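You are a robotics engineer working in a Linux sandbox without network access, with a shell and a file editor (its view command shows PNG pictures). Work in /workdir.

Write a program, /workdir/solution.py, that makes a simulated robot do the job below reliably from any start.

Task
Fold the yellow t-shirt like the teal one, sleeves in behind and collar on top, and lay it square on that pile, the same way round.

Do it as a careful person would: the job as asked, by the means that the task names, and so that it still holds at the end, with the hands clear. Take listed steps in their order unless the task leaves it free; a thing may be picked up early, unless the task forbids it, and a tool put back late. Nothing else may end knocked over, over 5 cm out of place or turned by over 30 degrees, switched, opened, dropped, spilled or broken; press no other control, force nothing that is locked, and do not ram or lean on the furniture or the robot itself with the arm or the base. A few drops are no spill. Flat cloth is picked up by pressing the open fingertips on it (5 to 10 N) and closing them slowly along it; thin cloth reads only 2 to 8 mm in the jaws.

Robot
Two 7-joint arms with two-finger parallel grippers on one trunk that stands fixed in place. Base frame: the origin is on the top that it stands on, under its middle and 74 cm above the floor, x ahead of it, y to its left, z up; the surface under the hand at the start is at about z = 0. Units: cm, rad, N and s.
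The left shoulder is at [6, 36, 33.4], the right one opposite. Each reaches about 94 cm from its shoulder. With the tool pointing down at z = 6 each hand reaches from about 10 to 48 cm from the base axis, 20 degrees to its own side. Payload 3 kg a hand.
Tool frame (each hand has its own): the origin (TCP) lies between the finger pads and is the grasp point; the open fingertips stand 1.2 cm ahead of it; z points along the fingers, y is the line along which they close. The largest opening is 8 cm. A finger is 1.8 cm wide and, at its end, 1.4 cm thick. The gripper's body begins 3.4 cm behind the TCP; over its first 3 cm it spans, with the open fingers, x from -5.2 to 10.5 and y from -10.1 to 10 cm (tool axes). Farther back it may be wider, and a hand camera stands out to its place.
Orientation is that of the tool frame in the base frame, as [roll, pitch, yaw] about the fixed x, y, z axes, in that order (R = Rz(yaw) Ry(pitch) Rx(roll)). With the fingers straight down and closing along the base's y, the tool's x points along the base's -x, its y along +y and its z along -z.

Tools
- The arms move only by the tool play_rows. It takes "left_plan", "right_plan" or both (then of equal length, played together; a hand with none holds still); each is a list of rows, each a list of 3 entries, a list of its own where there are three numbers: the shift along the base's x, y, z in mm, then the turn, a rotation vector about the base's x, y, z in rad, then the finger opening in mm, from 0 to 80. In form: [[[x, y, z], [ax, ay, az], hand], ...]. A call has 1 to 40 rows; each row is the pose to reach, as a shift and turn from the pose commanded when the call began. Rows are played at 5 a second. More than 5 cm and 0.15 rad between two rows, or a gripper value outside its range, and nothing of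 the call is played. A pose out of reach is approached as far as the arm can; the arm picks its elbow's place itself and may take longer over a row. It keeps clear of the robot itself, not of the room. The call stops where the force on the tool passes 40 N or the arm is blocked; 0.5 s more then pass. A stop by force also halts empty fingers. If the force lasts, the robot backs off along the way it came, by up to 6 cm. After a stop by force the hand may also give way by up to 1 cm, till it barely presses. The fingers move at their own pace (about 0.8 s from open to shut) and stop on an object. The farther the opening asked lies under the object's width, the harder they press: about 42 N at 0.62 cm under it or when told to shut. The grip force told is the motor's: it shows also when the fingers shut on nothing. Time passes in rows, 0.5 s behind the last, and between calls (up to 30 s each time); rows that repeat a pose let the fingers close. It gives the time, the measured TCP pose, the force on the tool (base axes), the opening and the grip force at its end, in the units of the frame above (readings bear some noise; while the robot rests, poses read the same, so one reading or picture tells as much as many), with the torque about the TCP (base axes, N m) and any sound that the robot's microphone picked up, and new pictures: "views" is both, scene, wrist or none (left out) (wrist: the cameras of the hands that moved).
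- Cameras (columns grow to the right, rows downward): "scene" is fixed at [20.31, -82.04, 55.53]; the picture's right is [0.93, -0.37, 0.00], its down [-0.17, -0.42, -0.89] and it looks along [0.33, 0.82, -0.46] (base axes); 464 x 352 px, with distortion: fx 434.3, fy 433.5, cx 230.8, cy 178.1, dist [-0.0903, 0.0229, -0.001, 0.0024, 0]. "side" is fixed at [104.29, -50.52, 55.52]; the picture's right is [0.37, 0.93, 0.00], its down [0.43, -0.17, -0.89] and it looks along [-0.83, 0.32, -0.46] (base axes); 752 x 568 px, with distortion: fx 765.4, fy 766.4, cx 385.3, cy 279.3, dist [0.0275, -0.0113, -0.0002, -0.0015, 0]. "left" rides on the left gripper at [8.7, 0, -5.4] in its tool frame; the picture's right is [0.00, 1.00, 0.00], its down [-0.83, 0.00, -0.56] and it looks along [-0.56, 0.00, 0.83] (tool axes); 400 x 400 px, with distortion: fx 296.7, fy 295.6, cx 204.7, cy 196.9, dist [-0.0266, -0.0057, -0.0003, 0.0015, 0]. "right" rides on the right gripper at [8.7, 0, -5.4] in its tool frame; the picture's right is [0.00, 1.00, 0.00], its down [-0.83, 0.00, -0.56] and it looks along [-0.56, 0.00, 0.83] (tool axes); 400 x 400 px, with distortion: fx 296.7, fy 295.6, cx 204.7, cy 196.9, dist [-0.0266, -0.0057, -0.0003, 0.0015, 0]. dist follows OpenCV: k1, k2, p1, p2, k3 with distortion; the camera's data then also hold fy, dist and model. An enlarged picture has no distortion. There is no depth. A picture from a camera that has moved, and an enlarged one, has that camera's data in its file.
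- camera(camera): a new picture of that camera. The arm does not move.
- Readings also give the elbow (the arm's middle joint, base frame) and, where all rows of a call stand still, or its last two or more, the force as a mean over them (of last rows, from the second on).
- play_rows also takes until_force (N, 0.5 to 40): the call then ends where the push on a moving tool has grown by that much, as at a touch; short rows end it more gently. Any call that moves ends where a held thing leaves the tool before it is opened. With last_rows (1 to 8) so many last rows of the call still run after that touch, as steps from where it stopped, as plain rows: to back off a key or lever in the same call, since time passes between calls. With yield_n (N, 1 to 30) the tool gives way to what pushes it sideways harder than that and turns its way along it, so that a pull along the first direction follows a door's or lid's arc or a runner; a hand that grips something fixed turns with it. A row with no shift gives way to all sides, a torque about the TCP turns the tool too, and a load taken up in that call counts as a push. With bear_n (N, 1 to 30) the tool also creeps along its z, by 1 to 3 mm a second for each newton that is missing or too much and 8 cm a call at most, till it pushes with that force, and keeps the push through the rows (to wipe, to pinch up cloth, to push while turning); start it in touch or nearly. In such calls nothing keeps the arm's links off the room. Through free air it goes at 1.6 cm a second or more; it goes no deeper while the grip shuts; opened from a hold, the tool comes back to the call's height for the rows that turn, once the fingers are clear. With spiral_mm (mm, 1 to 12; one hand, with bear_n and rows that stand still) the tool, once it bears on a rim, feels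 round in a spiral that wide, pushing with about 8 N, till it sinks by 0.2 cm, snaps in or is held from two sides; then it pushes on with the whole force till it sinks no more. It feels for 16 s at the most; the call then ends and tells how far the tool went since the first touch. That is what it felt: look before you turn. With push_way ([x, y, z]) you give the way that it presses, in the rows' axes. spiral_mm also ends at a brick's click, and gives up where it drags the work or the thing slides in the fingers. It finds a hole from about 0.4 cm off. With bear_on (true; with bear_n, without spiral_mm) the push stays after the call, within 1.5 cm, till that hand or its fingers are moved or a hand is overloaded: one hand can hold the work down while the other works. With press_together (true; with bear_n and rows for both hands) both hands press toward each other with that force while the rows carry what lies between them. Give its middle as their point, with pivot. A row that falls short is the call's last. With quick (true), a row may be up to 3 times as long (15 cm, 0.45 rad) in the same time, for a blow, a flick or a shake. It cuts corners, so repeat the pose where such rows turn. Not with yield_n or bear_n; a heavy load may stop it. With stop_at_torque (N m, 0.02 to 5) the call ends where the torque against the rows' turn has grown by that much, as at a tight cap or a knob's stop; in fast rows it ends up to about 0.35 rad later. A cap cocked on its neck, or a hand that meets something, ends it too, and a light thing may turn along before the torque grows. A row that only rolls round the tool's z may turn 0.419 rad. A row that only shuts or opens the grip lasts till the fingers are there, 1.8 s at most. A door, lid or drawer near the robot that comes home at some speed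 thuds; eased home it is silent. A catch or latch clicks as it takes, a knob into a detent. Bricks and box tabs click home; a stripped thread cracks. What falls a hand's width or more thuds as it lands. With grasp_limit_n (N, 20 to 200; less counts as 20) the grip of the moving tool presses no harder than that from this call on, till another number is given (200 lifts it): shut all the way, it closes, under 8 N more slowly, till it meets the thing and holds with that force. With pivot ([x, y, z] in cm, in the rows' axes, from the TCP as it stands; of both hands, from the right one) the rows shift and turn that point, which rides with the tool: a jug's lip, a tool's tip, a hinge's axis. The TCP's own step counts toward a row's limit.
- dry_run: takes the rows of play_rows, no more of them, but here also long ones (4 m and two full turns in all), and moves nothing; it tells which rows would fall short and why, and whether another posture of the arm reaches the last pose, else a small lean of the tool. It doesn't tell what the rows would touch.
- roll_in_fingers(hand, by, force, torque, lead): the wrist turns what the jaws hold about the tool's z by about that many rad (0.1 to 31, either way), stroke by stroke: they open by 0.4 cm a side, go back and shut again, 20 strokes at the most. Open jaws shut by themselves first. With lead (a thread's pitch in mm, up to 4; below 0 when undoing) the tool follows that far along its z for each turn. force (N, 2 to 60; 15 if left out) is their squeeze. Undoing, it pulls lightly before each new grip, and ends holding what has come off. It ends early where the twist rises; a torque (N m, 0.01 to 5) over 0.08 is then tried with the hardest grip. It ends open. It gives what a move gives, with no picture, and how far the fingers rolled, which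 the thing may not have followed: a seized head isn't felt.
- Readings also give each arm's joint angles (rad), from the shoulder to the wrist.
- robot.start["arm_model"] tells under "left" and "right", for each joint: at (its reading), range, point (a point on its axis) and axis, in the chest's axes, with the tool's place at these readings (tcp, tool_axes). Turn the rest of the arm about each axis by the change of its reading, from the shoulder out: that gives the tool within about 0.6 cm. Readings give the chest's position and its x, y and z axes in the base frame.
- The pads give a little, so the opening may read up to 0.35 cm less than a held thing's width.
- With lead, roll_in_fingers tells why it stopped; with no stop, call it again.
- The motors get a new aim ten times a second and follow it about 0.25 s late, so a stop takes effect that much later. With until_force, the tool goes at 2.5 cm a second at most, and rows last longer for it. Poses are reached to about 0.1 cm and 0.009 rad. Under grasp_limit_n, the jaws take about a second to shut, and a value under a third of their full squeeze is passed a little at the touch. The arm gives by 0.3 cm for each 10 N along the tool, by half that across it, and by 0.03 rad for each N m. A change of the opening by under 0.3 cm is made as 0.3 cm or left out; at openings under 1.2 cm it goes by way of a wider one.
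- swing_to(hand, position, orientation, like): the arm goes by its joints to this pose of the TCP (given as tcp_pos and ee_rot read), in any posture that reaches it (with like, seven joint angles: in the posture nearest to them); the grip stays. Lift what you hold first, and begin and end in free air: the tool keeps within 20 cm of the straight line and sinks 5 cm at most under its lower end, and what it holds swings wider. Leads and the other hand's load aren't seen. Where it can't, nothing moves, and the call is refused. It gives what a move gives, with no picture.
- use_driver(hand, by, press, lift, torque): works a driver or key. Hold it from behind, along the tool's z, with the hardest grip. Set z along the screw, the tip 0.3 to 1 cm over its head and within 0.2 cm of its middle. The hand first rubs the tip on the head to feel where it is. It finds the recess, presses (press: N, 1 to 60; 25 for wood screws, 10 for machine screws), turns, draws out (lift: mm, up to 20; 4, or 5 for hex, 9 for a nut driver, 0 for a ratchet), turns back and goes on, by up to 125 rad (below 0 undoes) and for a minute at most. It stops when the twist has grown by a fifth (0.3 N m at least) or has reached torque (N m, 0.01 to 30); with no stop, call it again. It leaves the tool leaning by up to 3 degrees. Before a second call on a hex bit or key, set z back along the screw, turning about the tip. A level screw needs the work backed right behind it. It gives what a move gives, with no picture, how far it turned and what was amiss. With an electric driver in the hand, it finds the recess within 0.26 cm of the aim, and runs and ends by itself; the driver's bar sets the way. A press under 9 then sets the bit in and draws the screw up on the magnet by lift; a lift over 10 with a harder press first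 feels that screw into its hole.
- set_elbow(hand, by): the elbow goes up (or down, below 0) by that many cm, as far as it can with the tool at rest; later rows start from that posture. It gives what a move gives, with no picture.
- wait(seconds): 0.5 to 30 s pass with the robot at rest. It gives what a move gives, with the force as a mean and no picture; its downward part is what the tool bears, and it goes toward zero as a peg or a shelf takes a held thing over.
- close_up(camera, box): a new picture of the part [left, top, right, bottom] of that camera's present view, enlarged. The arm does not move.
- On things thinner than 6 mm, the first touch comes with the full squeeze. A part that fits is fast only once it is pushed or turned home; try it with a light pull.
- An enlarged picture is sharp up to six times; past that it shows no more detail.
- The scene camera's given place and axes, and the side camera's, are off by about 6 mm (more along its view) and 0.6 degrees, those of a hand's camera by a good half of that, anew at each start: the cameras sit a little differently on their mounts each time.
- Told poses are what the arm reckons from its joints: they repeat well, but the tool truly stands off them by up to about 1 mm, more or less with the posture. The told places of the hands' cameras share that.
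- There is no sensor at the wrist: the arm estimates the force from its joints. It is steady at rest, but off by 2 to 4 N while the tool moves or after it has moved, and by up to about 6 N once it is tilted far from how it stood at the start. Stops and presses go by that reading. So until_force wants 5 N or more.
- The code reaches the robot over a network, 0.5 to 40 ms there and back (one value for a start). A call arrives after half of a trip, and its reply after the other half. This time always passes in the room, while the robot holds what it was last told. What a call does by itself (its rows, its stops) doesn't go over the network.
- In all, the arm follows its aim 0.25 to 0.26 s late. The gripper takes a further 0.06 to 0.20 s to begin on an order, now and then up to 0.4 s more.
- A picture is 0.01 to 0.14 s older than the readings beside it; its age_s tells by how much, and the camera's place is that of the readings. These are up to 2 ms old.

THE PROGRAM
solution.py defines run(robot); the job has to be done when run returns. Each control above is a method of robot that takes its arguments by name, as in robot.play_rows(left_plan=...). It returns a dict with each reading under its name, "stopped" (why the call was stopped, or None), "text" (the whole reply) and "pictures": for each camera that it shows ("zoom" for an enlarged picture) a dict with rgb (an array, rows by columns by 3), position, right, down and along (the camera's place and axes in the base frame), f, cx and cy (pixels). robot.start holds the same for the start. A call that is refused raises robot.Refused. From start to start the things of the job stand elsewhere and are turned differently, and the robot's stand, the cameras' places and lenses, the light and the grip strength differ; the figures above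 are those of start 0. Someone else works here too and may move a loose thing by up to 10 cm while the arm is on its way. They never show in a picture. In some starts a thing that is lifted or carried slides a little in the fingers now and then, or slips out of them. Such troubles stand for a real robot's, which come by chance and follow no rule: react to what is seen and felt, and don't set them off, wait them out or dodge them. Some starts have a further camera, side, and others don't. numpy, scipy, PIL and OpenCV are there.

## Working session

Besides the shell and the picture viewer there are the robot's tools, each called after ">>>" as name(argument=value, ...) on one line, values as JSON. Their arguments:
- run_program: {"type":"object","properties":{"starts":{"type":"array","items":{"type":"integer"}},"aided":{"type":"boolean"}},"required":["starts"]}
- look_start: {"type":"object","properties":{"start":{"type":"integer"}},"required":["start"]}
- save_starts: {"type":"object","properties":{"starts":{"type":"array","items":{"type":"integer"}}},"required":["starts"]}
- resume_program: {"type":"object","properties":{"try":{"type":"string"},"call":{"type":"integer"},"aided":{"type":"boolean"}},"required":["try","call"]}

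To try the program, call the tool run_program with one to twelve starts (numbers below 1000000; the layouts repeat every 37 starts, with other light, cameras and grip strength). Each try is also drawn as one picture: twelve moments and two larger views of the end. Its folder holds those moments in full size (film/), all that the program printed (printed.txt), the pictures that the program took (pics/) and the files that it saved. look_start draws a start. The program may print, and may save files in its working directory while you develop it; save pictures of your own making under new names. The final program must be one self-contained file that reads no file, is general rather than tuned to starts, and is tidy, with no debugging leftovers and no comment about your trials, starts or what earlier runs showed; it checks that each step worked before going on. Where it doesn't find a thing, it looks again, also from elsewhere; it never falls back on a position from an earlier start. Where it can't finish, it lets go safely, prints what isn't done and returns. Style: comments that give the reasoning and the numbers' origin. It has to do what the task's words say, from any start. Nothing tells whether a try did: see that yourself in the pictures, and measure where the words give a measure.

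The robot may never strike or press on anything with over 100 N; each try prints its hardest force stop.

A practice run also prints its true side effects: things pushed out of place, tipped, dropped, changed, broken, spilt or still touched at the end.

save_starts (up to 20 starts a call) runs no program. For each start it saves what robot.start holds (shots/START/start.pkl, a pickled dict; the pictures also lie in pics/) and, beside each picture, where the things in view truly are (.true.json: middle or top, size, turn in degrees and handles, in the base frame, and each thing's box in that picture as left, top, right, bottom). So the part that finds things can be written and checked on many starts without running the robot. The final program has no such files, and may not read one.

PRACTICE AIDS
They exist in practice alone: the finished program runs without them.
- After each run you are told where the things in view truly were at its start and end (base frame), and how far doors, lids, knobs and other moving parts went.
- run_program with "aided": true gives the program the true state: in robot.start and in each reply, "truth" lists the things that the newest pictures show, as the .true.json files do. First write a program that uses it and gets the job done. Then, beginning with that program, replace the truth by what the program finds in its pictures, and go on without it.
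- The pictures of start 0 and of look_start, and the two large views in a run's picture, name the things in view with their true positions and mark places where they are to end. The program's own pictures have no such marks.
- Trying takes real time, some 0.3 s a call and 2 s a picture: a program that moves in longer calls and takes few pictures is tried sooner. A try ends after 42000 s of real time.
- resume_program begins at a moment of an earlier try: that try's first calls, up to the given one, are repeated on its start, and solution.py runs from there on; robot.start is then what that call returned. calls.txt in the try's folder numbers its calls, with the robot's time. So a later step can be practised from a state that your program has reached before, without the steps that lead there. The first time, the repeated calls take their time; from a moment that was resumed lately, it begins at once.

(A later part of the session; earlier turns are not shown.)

```bash
cd /workdir && ls && ls runs | tail -30 && wc -l dev/*
```

```text
build.sh
dev
dev_x10
dev_x5
dev_x6
dev_x7
dev_x9
pics
runs
shots
solution.py
start0
tmp
020_start3
020_start30
020_start35
020_start4
020_start5
020_start9
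021_start0
021_start1
021_start10
021_start11
021_start13
021_start18
021_start2
021_start3
021_start34
021_start35
021_start5
021_start8
022_start1
022_start10
022_start11
022_start13
022_start18
022_start2
022_start30
022_start34
022_start35
022_start4
022_start5
022_start6
   118 dev/a_core.py
    75 dev/air.py
   127 dev/b_arms.py
    46 dev/base0.py
   165 dev/c_plan.py
   230 dev/d_shirt.py
    26 dev/dry.py
   194 dev/e_see.py
   192 dev/f_moves.py
   365 dev/g_job.py
    27 dev/log.py
    66 dev/x10.py
    19 dev/x11.py
    32 dev/x12.py
    62 dev/x2.py
    27 dev/x3.py
   209 dev/x4.py
   189 dev/x5.py
   334 dev/x6.py
    18 dev/x7.py
    40 dev/x7a.py
    43 dev/x8.py
    20 dev/x9.py
  2624 total
```

```bash
cd /workdir && cat dev/x12.py && cat dev/a_core.py
```

```text
def drop_heap(job, shape):
    c=shape.points.mean(0); h=min(HANDS,key=lambda h:length(c-BASE[h])); room=job.room; a=job.arms
    job.swing({OTHER[h]:PARKED[OTHER[h]][0]}); yaw=middle_yaw(h,c)
    a.swing(h,pose(c,20,yaw)); a.move({h:pose(c,6,yaw,grip=80)},{h:pose(c,2.5,yaw,grip=80),'speed':8},{h:pose(c,2.5,yaw)})
    k=np.argmin(room.edges-c@room.ways.T+100*((room.ways@(c-BASE[h]))<0)+100*(room.ways@(room.pile.origin-c)>15)); out=c+room.ways[k]*(room.edges[k]-c@room.ways[k]+20)
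    a.move({h:pose(c,30,yaw)},{h:pose(out,30,yaw)},{h:pose(out,30,yaw,grip=80)})


def run(robot):
    global PRESS, DRAW_SPEED
    k = STARTS.index(START)
    PRESS = (0.3, 0.55, 0.8)[k % 3]; DRAW_SPEED = (7, 12)[k // 3 % 2]
    try:
        job = Job(robot); shape = job.survey(); a = job.arms
        if job.home.origin[1] < 0: drop_heap(job, shape)
        job.make_room(shape)
        site = min((s for h in HANDS for s in find_sites(job.room, side_lays(h, job.room), 12)), key=lambda s: s.total)
        dock = job.room.docks[docking_costs(job.room, site.frame(site.lay.packet)).argmin()][1]
        job.move_bare_pile(dock)
        for _ in range(2):
            if length(job.room.pile.origin - job.home.origin) > 2.5:
                job.push_pile(job.home, True)
                job.see_pile(job.watch_pile(job.room.pile.origin), job.room.pile); LOG.truth(LOG.last, 'PUSHED')
        LOG('END', job.home.local(job.room.pile.origin))
    except Exception:
        import traceback
        LOG('FAILED', traceback.format_exc()[-900:])


STARTS = [1, 2, 5, 6, 10, 13, 34, 4, 11, 35, 30, 18]
import collections
import itertools
import re

import cv2
import numpy as np
from scipy import ndimage, optimize
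from scipy.spatial.transform import Rotation

HANDS = ('left', 'right')
OTHER = {'left': 'right', 'right': 'left'}
SIDE = {'left': 1, 'right': -1}
BASE = {'left': np.array([6.0, 36.0]), 'right': np.array([6.0, -36.0])}
CAMERA_AT = np.array([8.7, 0.0, -5.4])
CAMERA_SLANT = 0.594


def unit(angle):
    return np.stack([np.cos(angle), np.sin(angle)], -1)


def bearing(v):
    return np.arctan2(v[..., 1], v[..., 0])


def wrap(angle):
    return (angle + np.pi) % (2 * np.pi) - np.pi


def length(v):
    return np.linalg.norm(v, axis=-1)


def direction(v):
    return v / (length(v)[..., None] + 1e-9)


def project(pic, points):
    d = points - np.asarray(pic['position'])
    depth = d @ np.asarray(pic['along'])
    ahead = depth > 1
    depth = np.where(ahead, depth, 1)
    x, y = d @ np.asarray(pic['right']) / depth, d @ np.asarray(pic['down']) / depth
    r2 = x * x + y * y
    k1, k2, p1, p2, k3 = pic.get('dist', np.zeros(5))
    radial = 1 + r2 * (k1 + r2 * (k2 + r2 * k3))
    u = pic['f'] * (x * radial + 2 * p1 * x * y + p2 * (r2 + 2 * x * x)) + pic['cx']
    v = pic.get('fy', pic['f']) * (y * radial + p1 * (r2 + 2 * y * y) + 2 * p2 * x * y) + pic['cy']
    good = ahead & (r2 < 1.5)
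    return np.where(good, u, -99).astype(np.float32), np.where(good, v, -99).astype(np.float32)


def hsv(rgb):
    return cv2.split(cv2.cvtColor(cv2.GaussianBlur(rgb, (0, 0), 0.8).astype(np.float32) / 255, cv2.COLOR_RGB2HSV))


def is_yellow(rgb):
    h, s, v = hsv(rgb)
    return (h > 33) & (h < 66) & (s > 0.48) & (v > 0.08)


def is_teal(rgb):
    h, s, v = hsv(rgb)
    return (h > 164) & (h < 200) & (s > 0.33) & (v > 0.12)


def is_table(rgb):
    h, s, v = hsv(rgb)
    return (h > 62) & (h < 152) & (s > 0.1) & (s < 0.5) & (v > 0.1)


class Grid:
    def __init__(self, centre, half, step):
        self.step = step
        self.origin = np.asarray(centre[:2], float) - half
        self.n = int(2 * half / step)
        self.xy = self.origin + step * np.moveaxis(np.indices((self.n, self.n)), 0, -1)

    def sample(self, pic, image, z, outside=0):
        u, v = project(pic, np.dstack([self.xy, np.full((self.n, self.n), z)]))
        return cv2.remap(image.astype(np.float32), u, v, cv2.INTER_LINEAR, borderValue=outside)

    def read(self, field, xy):
        index = np.moveaxis((xy - self.origin) / self.step, -1, 0)
        return ndimage.map_coordinates(field, index.reshape(2, -1), order=1, mode='nearest').reshape(xy.shape[:-1])


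def largest(mask):
    labels, count = ndimage.label(mask)
    if not count:
        return mask
    return labels == 1 + np.argmax(np.bincount(labels.ravel())[1:])


def find_table(pics):
    grid = Grid((25, 0), 95, 1.0)
    score = np.zeros((grid.n, grid.n))
    for pic in pics:
        rgb = pic['rgb']
        top = is_table(rgb) | is_yellow(rgb) | is_teal(rgb)
        h, s, v = hsv(rgb)
        vote = np.where(top, 1.0, np.where((s > 0.1) & (h < 45), -1.0, -0.3))
        score += grid.sample(pic, vote, 0.0)
    score = np.clip(score, -1, 1)
    seen = score != 0
    xy, score = grid.xy[seen], score[seen]
    best = (-np.inf,)
    for angle in np.radians(np.arange(0, 90)):
        ways = unit(angle + np.arange(4) * np.pi / 2)
        along = np.rint(xy @ ways.T).astype(int)
        edges = np.full(4, 30)
        for k in list(range(4)) * 3:
            inside = (np.delete(along, k, 1) <= np.delete(edges, k)).all(1)
            gain = np.cumsum(np.bincount(along[inside, k].clip(0), score[inside]))
            edges[k] = np.argmax(gain)
        if gain.max() > best[0]:
            best = (gain.max(), ways, edges.astype(float))
    return best[1], best[2]
```

```bash
cd /workdir && cat dev/b_arms.py dev/c_plan.py dev/log.py
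```

```text
def pose(xy, z, yaw, lean=(0, 0), grip=0):
    return np.array([xy[0], xy[1], z, yaw, lean[0], lean[1], grip], float)


def changed(p, z=None, grip=None):
    p = np.array(p, float)
    p[2] = p[2] if z is None else z
    p[6] = p[6] if grip is None else grip
    return p


def attitude(p):
    tip = np.stack([p[..., 5], -p[..., 4], 0 * p[..., 4]], -1)
    return Rotation.from_rotvec(tip) * Rotation.from_euler('z', p[..., 3]) * Rotation.from_euler('y', np.pi)


def shifted(p, by):
    return p + np.pad(by, (0, 7 - len(by)))


def backed(p, by, grip=None):
    return changed(shifted(p, attitude(p).apply([0, 0, -by])), grip=grip)


def middle_yaw(hand, xy):
    return bearing(xy[..., :2] - BASE[hand]) - SIDE[hand] * 0.785


def camera_pose(at, target, yaw=None):
    d = np.append(target, 0) - at
    yaw = bearing(d) if yaw is None else yaw
    p = pose(at, at[2], yaw, direction(d[:2]) * np.arctan2(length(d[:2]), -d[2]) - CAMERA_SLANT * unit(yaw), 80)
    return shifted(p, -attitude(p).apply(CAMERA_AT))


class Arms:
    def __init__(self, robot):
        self.robot = robot
        self.reading = robot.start
        self.grip = {h: 10 * min(self.width(h), 8.0) for h in HANDS}

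    def width(self, hand):
        return self.reading[hand + '_width']

    def now(self, hand):
        place = np.array(self.reading[hand + '_tcp_pos'])
        turn = Rotation.from_euler('xyz', self.reading[hand + '_ee_rot'])
        z = turn.apply([0, 0, 1])
        lean = direction(z[:2]) * np.arctan2(length(z[:2]), -z[2])
        x = (Rotation.from_rotvec([-lean[1], lean[0], 0]) * turn).apply([-1, 0, 0])
        middle = middle_yaw(hand, place)
        return pose(place, place[2], middle + wrap(bearing(x) - middle), lean, self.grip[hand])

    def steps(self, stops):
        at = {h: self.now(h) for h in HANDS if any(h in stop for stop in stops)}
        steps, ends = [], []
        for stop in stops:
            goal = {h: stop.get(h, at[h]) for h in at}
            count = max(max(5 * length(goal[h][:3] - at[h][:3]) / stop.get('speed', 23), length(goal[h][3:6] - at[h][3:6]) / 0.13) for h in at)
            for t in np.linspace(0, 1, 1 + max(1, int(np.ceil(count - 1e-6))))[1:]:
                steps.append({h: changed(at[h] + t * (goal[h] - at[h]), grip=goal[h][6]) for h in at})
            at = goal
            ends.append(len(steps) - 1)
        return steps, ends

    def plans(self, steps):
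        plans = {}
        for hand in steps[0]:
            start, path = self.now(hand), np.array([step[hand] for step in steps])
            turns = (attitude(path) * attitude(start).inv()).as_rotvec()
            for before, turn in zip(turns, turns[1:]):
                other_way = turn - 2 * np.pi * direction(turn)
                if length(other_way - before) < length(turn - before):
                    turn[:] = other_way
            plans[hand + '_plan'] = [[(10 * (p - start)[:3]).tolist(), turn.tolist(), float(p[6])] for p, turn in zip(path, turns)]
        return plans

    def move(self, *stops, views='none', **options):
        steps, misses = self.steps(stops)[0], 0
        while steps:
            turned = [max(length(step[h][3:6] - steps[0][h][3:6]) for h in step) for step in steps[:40]]
            count = int(np.argmax(np.append(turned, 9) > 2.5))
            self.reading = self.robot.play_rows(**self.plans(steps[:count]), views=views if count == len(steps) else 'none', **options)
            short = re.search(r'as far as the arm can: row (\d+)', self.reading['text'])
            done = int(short[1]) if short else count
            last, steps = steps[done - 1], steps[done:]
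            self.grip.update({h: p[6] for h, p in last.items()})
            LOG.call(self, last, done, options)
            misses += bool(short)
            if self.reading['stopped'] or misses > 3 or short and max(length(self.now(h)[:3] - p[:3]) for h, p in last.items()) > 3:
                return False
            if short and steps:
                steps = self.steps(steps)[0]
        return True

    def first_miss(self, stops):
        steps, ends = self.steps(stops)
        keep = np.union1d(ends, np.linspace(0, len(steps) - 1, 40 - len(stops)).round().astype(int))
        try:
            text = self.robot.dry_run(**self.plans([steps[i] for i in keep]))['text']
        except self.robot.Refused as why:
            LOG('   refused', why)
            return list(steps[0]), len(stops) - 1
        misses = sorted((int(row), hand) for hand, row in re.findall(r'(left|right) hand would fall short: row (\d+)', text))
        if not misses:
            return None
        row, hand = misses[0]
        LOG('   dry', hand, 'stop', int(np.searchsorted(ends, keep[row - 1])), 'of', len(stops), steps[keep[row - 1]][hand][:6].round(1), re.findall(r'\(row \d+: ([^;]*; [^;]*)', text)[:1])
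        return [hand], int(np.searchsorted(ends, keep[row - 1]))

    def swing(self, hand, p):
        if length(p[:3] - self.now(hand)[:3]) < 0.5 and length(p[3:6] - self.now(hand)[3:6]) < 0.03:
            return True
        try:
            self.reading = self.robot.swing_to(hand=hand, position=p[:3].tolist(), orientation=attitude(p).as_euler('xyz').tolist(), like=posture(hand, p))
        except self.robot.Refused as why:
            LOG('   swing refused', hand, p[:6].round(1), why)
            return False
        LOG.call(self, {hand: p}, 'swing', '')
        return not self.reading['stopped']

    def picture(self, camera):
        reply = self.robot.camera(camera=camera)
        LOG.last = reply
        return reply['pictures'][camera]


RADII = np.array([9, 8, 8, 7, 6.5, 6.5, 6, 6, 7, 7, 6, 5, 4, 5.3, 4, 3, 2.5], np.float32)
BODY = np.array([(x, y, -3.4) for x in (-3.2, 3.2) for y in (-10, -5, 0, 5, 10)] + [(10.5, 0, -4)])
FINGERTIPS = np.array([(0, y, 1.2) for y in (-3.3, 0, 3.3)])
TWISTS = (0, -0.5, 0.5, -1.0, 1.0, -1.57, 1.57)
PINCH_LEANS = ((0, 0), (0.25, 0), (-0.15, 0), (-0.3, 0), (-0.55, 0), (-0.3, -0.12), (0, 0.12))
AIR_LEANS = ((0, 0), (0, 0.3), (0, 0.55), (0, -0.3), (0, -0.55), (-0.3, 0), (0.25, 0))
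PARKED = {h: np.array([pose(BASE[h] + 32 * unit(SIDE[h] * out), 42, SIDE[h] * (out - 0.8), grip=80) for out in (0.3, 0.9, 1.4)]) for h in HANDS}
PILE_HALF = np.array([9.45, 11.45])
PILE_TOP = 4.2


def tool_axes(p):
    return attitude(p.reshape(-1, 7)).as_matrix().reshape(*p.shape[:-1], 3, 3)


def links(hand, p):
    x, y, z = np.moveaxis(tool_axes(p), -1, 0)
    tcp, shoulder = p[..., :3], np.append(BASE[hand], 33.4)
    flange = tcp - 20.7 * z
    out = direction((flange - shoulder) * [1, 1, 0])
    wrist = flange - 8.8 * direction(out - z * (out * z).sum(-1, keepdims=True))
    span, way = length(wrist - shoulder)[..., None], direction(wrist - shoulder)
    along = (32.66 ** 2 - 39.28 ** 2 + span ** 2) / (2 * span)
    up = [0, 0, 1] * (way * out).sum(-1, keepdims=True) - out * way[..., 2:]
    elbow = shoulder + along * way + np.sqrt((32.66 ** 2 - along ** 2).clip(0)) * direction(up)
    spheres = ([shoulder * [1, 1, t] + 0 * tcp for t in (0.25, 0.6, 1)]
               + [shoulder + t * (elbow - shoulder) for t in (0.33, 0.67, 1)]
               + [elbow + t * (wrist - elbow) for t in (0.25, 0.5, 0.75, 1)]
               + [flange, flange + 8 * z] + [tcp - 7 * z + t * y for t in (-6.5, 0, 6.5)] + [tcp - 6 * z + 8 * x, tcp - z])
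    return np.stack(spheres, -2).astype(np.float32), span[..., 0]


def posture(hand, p):
    shoulder, elbow, wrist = links(hand, p)[0][[2, 5, 9]]
    out = bearing(wrist - shoulder)
    upper, fore = (np.arctan2(link[:2] @ unit(out), link[2]) for link in (elbow - shoulder, wrist - elbow))
    joints = [-SIDE[hand] * out, upper - 0.255, 0, fore - upper + 0.467, 0, np.pi - 0.212 - fore - p[4:6] @ unit(out), SIDE[hand] * (p[3] - out)]
    return [float(q) for q in joints]


def gaps(a, b, first=0):
    return (length(a[..., first:, None, :] - b[..., None, first:, :]) - RADII[first:, None] - RADII[first:]).min((-1, -2))


def worry(margin):
    return np.exp(-np.maximum(margin, -8) / 1.2)


def off_box(frame, half, xy):
    beyond = abs(frame.local(xy[..., :2])) - half
    return length(beyond.clip(0)) + beyond.max(-1).clip(max=0)


class Room:
    def __init__(self, ways, edges, pile):
        self.ways, self.edges, self.pile = ways, edges, pile
        self.docks = []

    def with_pile(self, pile):
        return Room(self.ways, self.edges, pile)

    def inside_edge(self, xy):
        return (self.edges - xy @ self.ways.T).min(-1)

    def off_pile(self, xy):
        return off_box(self.pile, PILE_HALF, xy)

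    def off_robot(self, xy):
        return np.minimum.reduce([length(xy) - 5.5] + [length(xy - BASE[h]) - 9 for h in HANDS])

    def free(self, xy):
        return np.minimum.reduce([self.inside_edge(xy), self.off_pile(xy), self.off_robot(xy)])

    def footing(self, xy):
        return np.minimum(abs(self.off_pile(xy)) - 0.5, np.minimum(self.inside_edge(xy) - 1, self.off_robot(xy)))

    def height(self, xy):
        return PILE_TOP * np.clip(0.75 - self.off_pile(xy) / 2, 0, 1)

    def spot(self, xy):
        return np.append(xy, 1.5 + PILE_TOP * (self.off_pile(xy) < 0))

    def over_pile(self, track):
        lift = PILE_TOP * np.clip(2.5 - self.off_pile(track) / 2, 0, 1) * (track[:, 2] < 12)
        return track + np.outer(lift, [0, 0, 1])

    def headroom(self, poses):
        axes = np.swapaxes(tool_axes(poses), -1, -2)
        body, tips = (poses[..., None, :3] + points @ axes for points in (BODY, FINGERTIPS))
        return np.minimum.reduce([body[..., 2].min(-1) - 0.5, np.maximum(body[..., 2] - PILE_TOP, self.off_pile(body) - 0.5).min(-1),
                                  np.maximum(tips[..., 2] - PILE_TOP + 1.5, self.off_pile(tips) - 0.8).min(-1)])

    def arm_cost(self, hand, poses):
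        spheres, span = links(hand, poses)
        margins = [1.5 * (span - 22), 1.5 * (71.4 - span), 10 * (2.86 - abs(poses[..., 3] - middle_yaw(hand, poses))),
                   (length(spheres[..., :2]) - RADII).min(-1) - 1.5,
                   (length(spheres[..., 10:, None, :] - spheres[..., None, :3, :]) - RADII[10:, None] - RADII[:3]).min((-1, -2)) + 0.5,
                   3 * self.headroom(poses)]
        return spheres, worry(np.array(margins)).sum(0)


def choices(hand, track, twists, first_leans, leans):
    yaw = np.unwrap(track[:, 3])[:, None] + twists
    yaw -= 2 * np.pi * np.rint((yaw - middle_yaw(hand, track)[:, None]).mean(0) / (2 * np.pi))
    leans = np.array([first_leans] + [leans] * (len(track) - 1))[:, None]
    poses = np.zeros((*yaw.shape, leans.shape[2], 7))
    poses[..., :3], poses[..., 3] = track[:, None, None, :3], yaw[..., None]
    poses[..., 4:6] = unit(poses[..., 3]) * leans[..., :1] + direction(poses[..., :2] - BASE[hand]) * leans[..., 1:]
    poses[..., :2] -= 1.2 * poses[..., 4:6]
    return poses


class Plan:
    def __init__(self, room, tracks, pinching=HANDS, cost=0.0, note=None, twists=TWISTS[:5], twist_cost=0.15, leans=None):
        self.room, self.moving, self.pinching, self.extra, self.note = room, list(tracks), list(pinching), cost, note
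        self.poses, self.costs, spheres = {}, {}, {}
        for h in HANDS:
            if h in tracks:
                air = leans or AIR_LEANS
                self.poses[h] = choices(h, np.asarray(tracks[h], float), twists, leans or (PINCH_LEANS if h in pinching else air), air)
                liking = twist_cost * np.abs(twists)[:, None] + 0.2 * length(self.poses[h][..., 4:6])
            else:
                self.poses[h], liking = PARKED[h][None, :, None], 0.02 * np.arange(3)[:, None]
            spheres[h], cost = room.arm_cost(h, self.poses[h])
            if h in tracks and h in pinching:
                above = self.poses[h][0].copy()
                above[..., :3] -= 12 * tool_axes(above)[..., 2]
                cost[0] = np.maximum(cost[0], room.arm_cost(h, above)[1]) + 0.8 * length(above[..., 4:6])
            self.costs[h] = cost + liking
        a, b = (spheres[h].reshape(len(spheres[h]), -1, 3) for h in HANDS)
        apart = np.sqrt(abs((a * a).sum(-1)[:, :, None] + (b * b).sum(-1)[:, None] - 2 * a @ b.transpose(0, 2, 1)))
        apart = apart.reshape(-1, *spheres['left'].shape[1:4], *spheres['right'].shape[1:4])
        self.meeting = worry(((apart - RADII[:, None, None, None]).min(3) - RADII).min(-1))
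        self.choose()

    def choose(self):
        total = self.meeting + self.costs['left'][..., None, None] + self.costs['right'][:, None, None]
        each = total.min((2, 4))
        overall = (each.mean(0) + each.max(0)) / 2
        twists = np.unravel_index(overall.argmin(), overall.shape)
        self.cost, self.stops = self.extra + overall.min(), []
        for k, table in enumerate(total[:, twists[0], :, twists[1]]):
            leans = np.unravel_index(table.argmin(), table.shape)
            self.stops.append({h: self.poses[h][k % len(self.poses[h]), twist, lean] for h, twist, lean in zip(HANDS, twists, leans)})

    def shun(self, hand, poses):
        for p, weight in zip(poses, (0.8, 0.25)):
            d = self.poses[hand] - p
            self.costs[hand] += weight * np.exp(-(length(d[..., :3]) / 3.5) ** 2 - (d[..., 3] / 0.5) ** 2 - (length(d[..., 4:6]) / 0.2) ** 2)
        self.choose()


def reach_cost(points):
    cost = 0
    for hand in HANDS:
        xy, z, other = points[hand][..., :2], points[hand][..., 2], points[OTHER[hand]][..., :2]
        radius, way = length(xy - BASE[hand]), direction(xy - BASE[hand])
        farthest = 11 + np.sqrt(72 ** 2 - (z - 12.7) ** 2)
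        cost = cost + worry(radius - 20) + worry(farthest - radius) + worry(length(xy) - 14) + worry(length(xy - BASE[OTHER[hand]]) - 19)
        for thing, gap in ((other, 8), (np.zeros(2), 8)):
            aside = -SIDE[hand] * (way[..., 0] * (thing - xy)[..., 1] - way[..., 1] * (thing - xy)[..., 0])
            cost = cost + worry(np.where(((thing - xy) * way).sum(-1) < 0, aside, length(thing - xy)) / 2 - gap / 2).clip(max=8)
    return cost


import os, time, json
class Log:
    def __init__(s): s.f=open('log.txt','a'); s.t0=time.time(); s.n=0
    def __call__(s,*a): print(*[np.round(x,2).tolist() if isinstance(x,(np.ndarray,float,np.floating)) else x for x in a],file=s.f,flush=True)
    def call(s,arms,last,count,opt):
        l=arms.reading; s.n+=1
        o=[f"m{s.n} t={l['time_s']:.1f} real={time.time()-s.t0:.0f} rows={count}"]
        for h,p in last.items():
            e=length(arms.now(h)[:3]-p[:3])
            o.append(f"{h[0]}:{np.round(arms.now(h)[:6],1).tolist()} F{l[h+'_force']} w{l[h+'_width']}"+(f' ERR{e:.1f}' if e>0.6 else '')+f" e{length(links(h,arms.now(h))[0][5]-l[h+'_elbow']):.0f} q{np.round(l.get(h+'_joint angles',[0]),1).tolist()}".replace(', ',','))
        s(*o,opt or '', l['stopped'] or '')
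        for line in l['text'].split('\n'):
            if line and not any(line.startswith(k) for k in ('time_s','left_','right_','chest','left joints','right joints','stopped','stops so far')): s('     |',line[:300])
    def truth(s,rep,tag=''):
        s(tag,'PICS',sorted(f[:3] for f in os.listdir('pics'))[-1] if os.path.isdir('pics') else '')
        for t in rep.get('truth',[]):
            if 'yellow' in t['name']: s(tag,'TRUTH',t['own_corners'],'neck',t['neck'],'open',t['lies_open'],'top',t['top_z'],'corners',t['corners'])
            elif 'teal' in t['name'] or 'white' in t['name']: s(tag,'TEAL' if 'teal' in t['name'] else 'TEALW',t['centre'],t.get('yaw'))
    def shot(s,arms,tag,*cameras):
        for c in cameras:
            try: rep=arms.robot.camera(camera=c)
            except arms.robot.Refused: pass
        s.truth(rep,tag)
LOG=Log()
START=int(os.getcwd().split('start')[-1].split('_')[0]) if 'start' in os.getcwd() else -1
```

```bash
cd /workdir && cat dev/d_shirt.py
```

```text
FOLD = 9.1
GRIP_LINE = FOLD + 1.8
HALF_OUTLINE = np.array([(0, -1.3), (3, -1.1), (4.3, -0.7), (5.15, -0.15), (6.3, -1), (13.8, -4), (19.5, -7.2), (25.1, -11.4),
                         (19.9, -19.1), (16.3, -18), (16.3, -43), (0, -43)])
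SHOULDER = np.array([GRIP_LINE, -4.2])
CUFF = np.array([23.2, -11.7])
HEM_CORNER = np.array([15.0, -41.7])
HEM_FOLD = np.array([GRIP_LINE, -41.6])


class Frame:
    def __init__(self, origin, angle, sign=1):
        self.origin, self.angle, self.sign = np.asarray(origin, float), angle, sign
        self.axes = np.array([sign * unit(angle - np.pi / 2), unit(angle)])

    def __call__(self, points):
        points = np.array(points, float)
        points[..., :2] = self.origin + points[..., :2] @ self.axes
        return points

    def local(self, xy):
        return (xy - self.origin) @ self.axes.T


def patch(xs, ys):
    return np.array([(x, y) for x in xs for y in ys], float)


def mirrored(half):
    return np.vstack([half, half[::-1] * [-1, 1]])


def along_edges(polygon, step=0.5):
    walked = np.r_[0, np.cumsum(length(np.diff(polygon, axis=0)))]
    return np.stack([np.interp(np.linspace(0, walked[-1], int(walked[-1] / step) + 2), walked, c) for c in polygon.T], -1)


def pair(hand, a, b):
    return dict(zip((hand, OTHER[hand]), np.broadcast_arrays(np.asarray(a, float), np.asarray(b, float))))


def either_way(a, b):
    return [(0, pair(hand, a, b)) for hand in HANDS]


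def on_table(points):
    return np.c_[points, [1.5] * len(points)][:, None]


def placed(frame, tracks):
    return {h: frame(track) for h, track in tracks.items()}


def facing(tracks):
    return {h: np.c_[tracks[h], bearing(tracks[OTHER[h]] - tracks[h])] for h in HANDS}


def swept(tracks):
    ends = along_edges(np.hstack([track[:, :2] for track in tracks.values()]), 7)
    return np.linspace(ends[:, :2], ends[:, 2:], 7).reshape(-1, 2)


def trail(end, way, hang, drag):
    rows = np.array([(hang + drag, hang + 5), ((hang + drag) / 2 - 1.5, hang / 2 + 1), (5, 6.5), (0, 2.7)])
    return np.c_[end - rows[:, :1] * way, rows[:, 1]]


def side_tracks(drag, points=(SHOULDER, HEM_FOLD)):
    tracks = []
    for x, y in points:
        flap = max(x - GRIP_LINE, 0)
        tracks.append(np.vstack([trail((x, y), (1, 0), 35, drag)[:-1],
                                 (x - 0.3 * flap, y, 2.9 + 0.3 * flap), (x - flap, y, 2.8 + 0.62 * flap), (x - 2 * flap, y, 2.7)]))
    if all(x <= GRIP_LINE + 0.01 for x, _ in points):
        tracks = [np.delete(track, [3, 4], 0) for track in tracks]
    return tracks


def end_tracks(kind, half, drag):
    y, way, hang = dict(shoulders=(-4.6, 1, 39), hem=(HEM_CORNER[1], -1, 42))[kind]
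    return [trail((x, y), (0, way), hang, drag) for x in (half, -half)]


def arc(start, end, z, end_z):
    start, end = np.asarray(start, float), np.asarray(end, float)
    radius = max(length(end - start) / 2, 2)
    return np.array([(*(start + t * (end - start)), z + t * (end_z - z) + up * radius)
                     for t, up in ((0, 0), (0.17, 0.55), (0.5, 0.85), (0.83, 0.52), (1, 0))])


def corner_hand(room):
    return 'right' if room.pile.axes[0, 1] > 0 else 'left'


def landing(room, xs=(-8.4, 8.4), y=-10, hang=21):
    return pair(corner_hand(room), *(room.pile(trail((x, y), (0, -1), hang, LAND_DRAG)) + [0, 0, PILE_TOP] for x in xs))


def push_plans(room, goal, loaded):
    by = room.pile.local(goal.origin)
    outward = -np.sign(by) * (abs(by) == abs(by).max())
    stances = [(0, -0.6), (0, -0.45)] + ([] if loaded else [(0, -0.2), (np.pi, 0), (np.pi, 0.25)])
    bare, plans = room.with_pile(Frame((999, 0), 0)), []
    for hand, (twist, lean), aside in itertools.product(HANDS, stances, (0, -3.3, 3.3)):
        if max(length(frame.origin - BASE[hand]) for frame in (room.pile, goal)) < 85:
            face = outward * (PILE_HALF + 0.7) + aside * outward[::-1]
            points = [room.pile(face + 3 * outward), *np.linspace(room.pile(face), goal(face), 3)]
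            track = [(*point, 1.2 + 1.2 * np.cos(lean) + 0.3 * abs(lean), bearing(outward @ goal.axes)) for point in points]
            plans.append(Plan(bare, {hand: track}, [hand], 0.1 * abs(aside) + 0.3 * (0.6 - abs(lean)), twists=(twist,), twist_cost=0, leans=[(lean, 0), (lean, -0.16)]))
    return plans


def push_cost(room, goal, loaded=False):
    distance = length(goal.origin - room.pile.origin)
    return min([plan.cost for plan in push_plans(room, goal, loaded)] + [99]) + 0.01 * distance if distance > 1 else 0


def way_of(pile, goal):
    return np.linspace(pile(PILE_OUTLINE[::6]), goal(PILE_OUTLINE[::6]), 20).reshape(-1, 2)


def way_is_clear(room, goal):
    way = way_of(room.pile, goal)
    return room.inside_edge(way).min() > -3 and room.off_robot(way).min() > min(1, room.off_robot(room.pile(PILE_OUTLINE)).min() - 1.5)


def waiting_rooms(room):
    yield room
    for way in (-1, 1):
        goals = (Frame(room.pile([way * x, 0]), room.pile.angle) for x in range(48, 5, -3))
        for goal in goals:
            if way_is_clear(room, goal) and push_cost(room, goal) + push_cost(room.with_pile(goal), room.pile) < 2.5:
                yield room.with_pile(goal)
                break


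def find_docks(room, home):
    docks = []
    for by in [(x, 0) for x in range(-33, 19, 3)] + [(slant * y, y) for y in (9, 13, 17, 21) for slant in (0, 0.2, -0.2)]:
        there = room.with_pile(Frame(home(by), home.angle))
        if way_is_clear(room, there.pile):
            cost = Plan(there, facing(landing(there)), (), twist_cost=0.5).cost
            docks.append((cost + (push_cost(room, there.pile) + push_cost(there, home, loaded=True) if cost < 2.5 else 9), there.pile))
    least = min(cost for cost, _ in docks)
    LOG('docks', [(round(float(cost), 1), home.local(there.origin).round().tolist()) for cost, there in sorted(docks, key=lambda dock: dock[0])[:4]])
    return [(cost - least, dock) for cost, dock in docks if cost < least + 2.5]


def docking_costs(room, packet):
    costs = []
    for cost, dock in room.docks:
        middle, half = Frame((room.pile.origin + dock.origin) / 2, dock.angle), abs(dock.local(room.pile.origin)) / 2
        costs.append(cost + worry(off_box(middle, PILE_HALF + half, packet).min(-1) - 1.5) + worry(off_box(dock, PILE_HALF, packet).min(-1) - 3.5))
    return np.array(costs)


LAND_DRAG = 4
PILE_OUTLINE = along_edges(mirrored(np.array([(0, 10.3), (3, 10.5), (5, 11.1), (6.6, 9.9), (8.7, 9.1), (9.2, 8), (9, -2), (8.7, -9), (7.7, -10.7), (0, -11.4)])))
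Lay = collections.namedtuple('Lay', 'tracks bare pinches loose later cost drag sign packet', defaults=((), 0, 0, 1, ()))
Site = collections.namedtuple('Site', 'total cost frame lay')


def cone_lays(hand):
    held = (0, 37, 22)
    tracks = pair(hand, [(0, 4, 51), held, held], [(0, -12, 75), (0, -3, 1.5), (0, 6, 1.5)])
    return [Lay(tracks, patch((-3, 3), (-3, 7)), np.array([(0.0, 2)]), patch((-6, 6), (15, 30)))]


def wide_lays(hand):
    for drag, short, sign in itertools.product((4, 9, 14), (0, 8), (1, -1)):
        rows = np.array([(0, short - 32 - drag, 37), (0, short - 15 - drag / 2, 18), (0, min(short - 4, -1), 6 + max(short - 3, 0)), (0, 0, 2.6)])
        shoulders = np.array([(20.4, short - 12.9), (1.6, short - 27.8)])
        top = np.array([(17, -21), (10, -27), (-13, -30), (-14, -21), (-8, -12), (8, -12)]) + [0, short]
        yield Lay(pair(hand, rows + [23, 0, 0], rows - [23, 0, 0]), np.array([(-23.0, 0), (-17, -6), (17, -6)]), shoulders, top,
                  [either_way(*on_table(shoulders))], 0.06 * (14 - drag) + 0.07 * short, drag, sign)


def side_lays(hand, room):
    far = np.array([CUFF, HEM_CORNER, SHOULDER]) * [-1, 1]
    flap = pair(hand, *(arc(p, (-2 * FOLD - p[0], p[1]), 1.5, 3)[::2] for p in far[:2]))
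    half = either_way(*(arc((x, -41.9), (x, -6), 1.5, 4)[[0, 2, 3, 4]] for x in (8.3, -8.3)))
    for drag, sign in itertools.product((4, 9, 14), (1, -1)):
        corners = pair(corner_hand(room), *on_table([(sign * 8.5, -21), (-sign * 8.5, -21)]))
        yield Lay(pair(hand, *side_tracks(drag)), patch((-FOLD, 0, FOLD), np.linspace(-43, 0, 9)), far, patch([-16.3], np.linspace(-43, -5, 6)),
                  [[(0, flap)], half, [(0, corners)]], 0.06 * (14 - drag), drag, sign, along_edges(mirrored(np.array([(0, 0), (9.5, 0), (9.5, -22.5), (0, -22.5)])), 7))


def end_lays(hand, kind, side_sites):
    grips = [SHOULDER, HEM_FOLD]
    least = min(site.total for site in side_sites.values())
    later = [[(site.total - least, pair(h, *on_table(grips) * [-sign, 1, 1])) for (h, sign), site in side_sites.items()]]
    if kind == 'shoulders':
        later.append(either_way(*on_table([HEM_CORNER, HEM_CORNER * [-1, 1]])))
    for drag in (3, 7, 11):
        yield Lay(pair(hand, *end_tracks(kind, 12 if kind == 'shoulders' else 15, drag)), patch((-8, 0, 8), np.linspace(-38, -8, 6)),
                  mirrored(np.array(grips)), mirrored(np.array([(16.3, -43), (16.3, -30), (18, -18), (18, -6), (5, 0)])), later, 0.08 * (11 - drag), drag)


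def find_sites(room, lays, count):
    spots = patch(np.arange(8, 66, 2.0), np.arange(-44, 45, 2.0))
    spots = spots[room.free(spots) > 1]
    found = []
    for lay, angle in itertools.product(lays, np.radians(np.arange(0, 360, 10))):
        turned = Frame((0, 0), angle, lay.sign)
        if direction(turned(lay.tracks['left'][-1] - lay.tracks['right'][-1])[:2])[1] < -0.45:
            continue
        origins = spots - turned(lay.bare.mean(0))
        cost = lay.cost + worry(room.free(origins[:, None] + turned(lay.bare)).min(1) - 0.5)
        origins, cost = np.c_[origins, 0 * cost][cost < 5, None], cost[cost < 5]
        if not len(cost):
            continue
        at = lambda points: origins[..., :2] + turned(points)
        cost += (worry(room.footing(at(lay.pinches)) - 1.5).clip(max=3) + 0.6 * (room.off_pile(at(lay.pinches)) < 0)).sum(1)
        cost += 1.5 * (1 - np.clip(room.free(at(lay.loose)) / 4 + 0.5, 0, 1)).mean(1)
        cost += worry(room.off_robot(at(swept(lay.tracks))).min(1) - 1)
        if len(lay.packet):
            cost += docking_costs(room, at(lay.packet)).min(0)
        ends = at([track[-1, :2] for track in lay.tracks.values()])
        cost += worry(room.inside_edge(ends).min(1) / 2 + 2) + worry(room.off_pile(ends).min(1) - 3).clip(max=1.5)
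        reach = lambda tracks: reach_cost({h: origins + turned(track) for h, track in tracks.items()}).max(1) / 2
        total = cost + reach(lay.tracks) + sum(np.min([extra + reach(tracks) for extra, tracks in step], 0) for step in lay.later)
        found += [Site(total[i], cost[i], Frame(origins[i, 0, :2], angle, lay.sign), lay) for i in np.argsort(total)[:5:2]]
    rated = []
    for _, cost, frame, lay in sorted(found, key=lambda site: site.total)[:count]:
        arms = lambda tracks, pinching=HANDS: Plan(room, facing(placed(frame, tracks)), pinching, twists=TWISTS[:3]).cost
        cost += sum(min(extra + arms(tracks) for extra, tracks in step) for step in lay.later)
        rated.append(Site(cost + arms(lay.tracks, ()), cost, frame, lay))
    return sorted(rated, key=lambda site: site.total)
```

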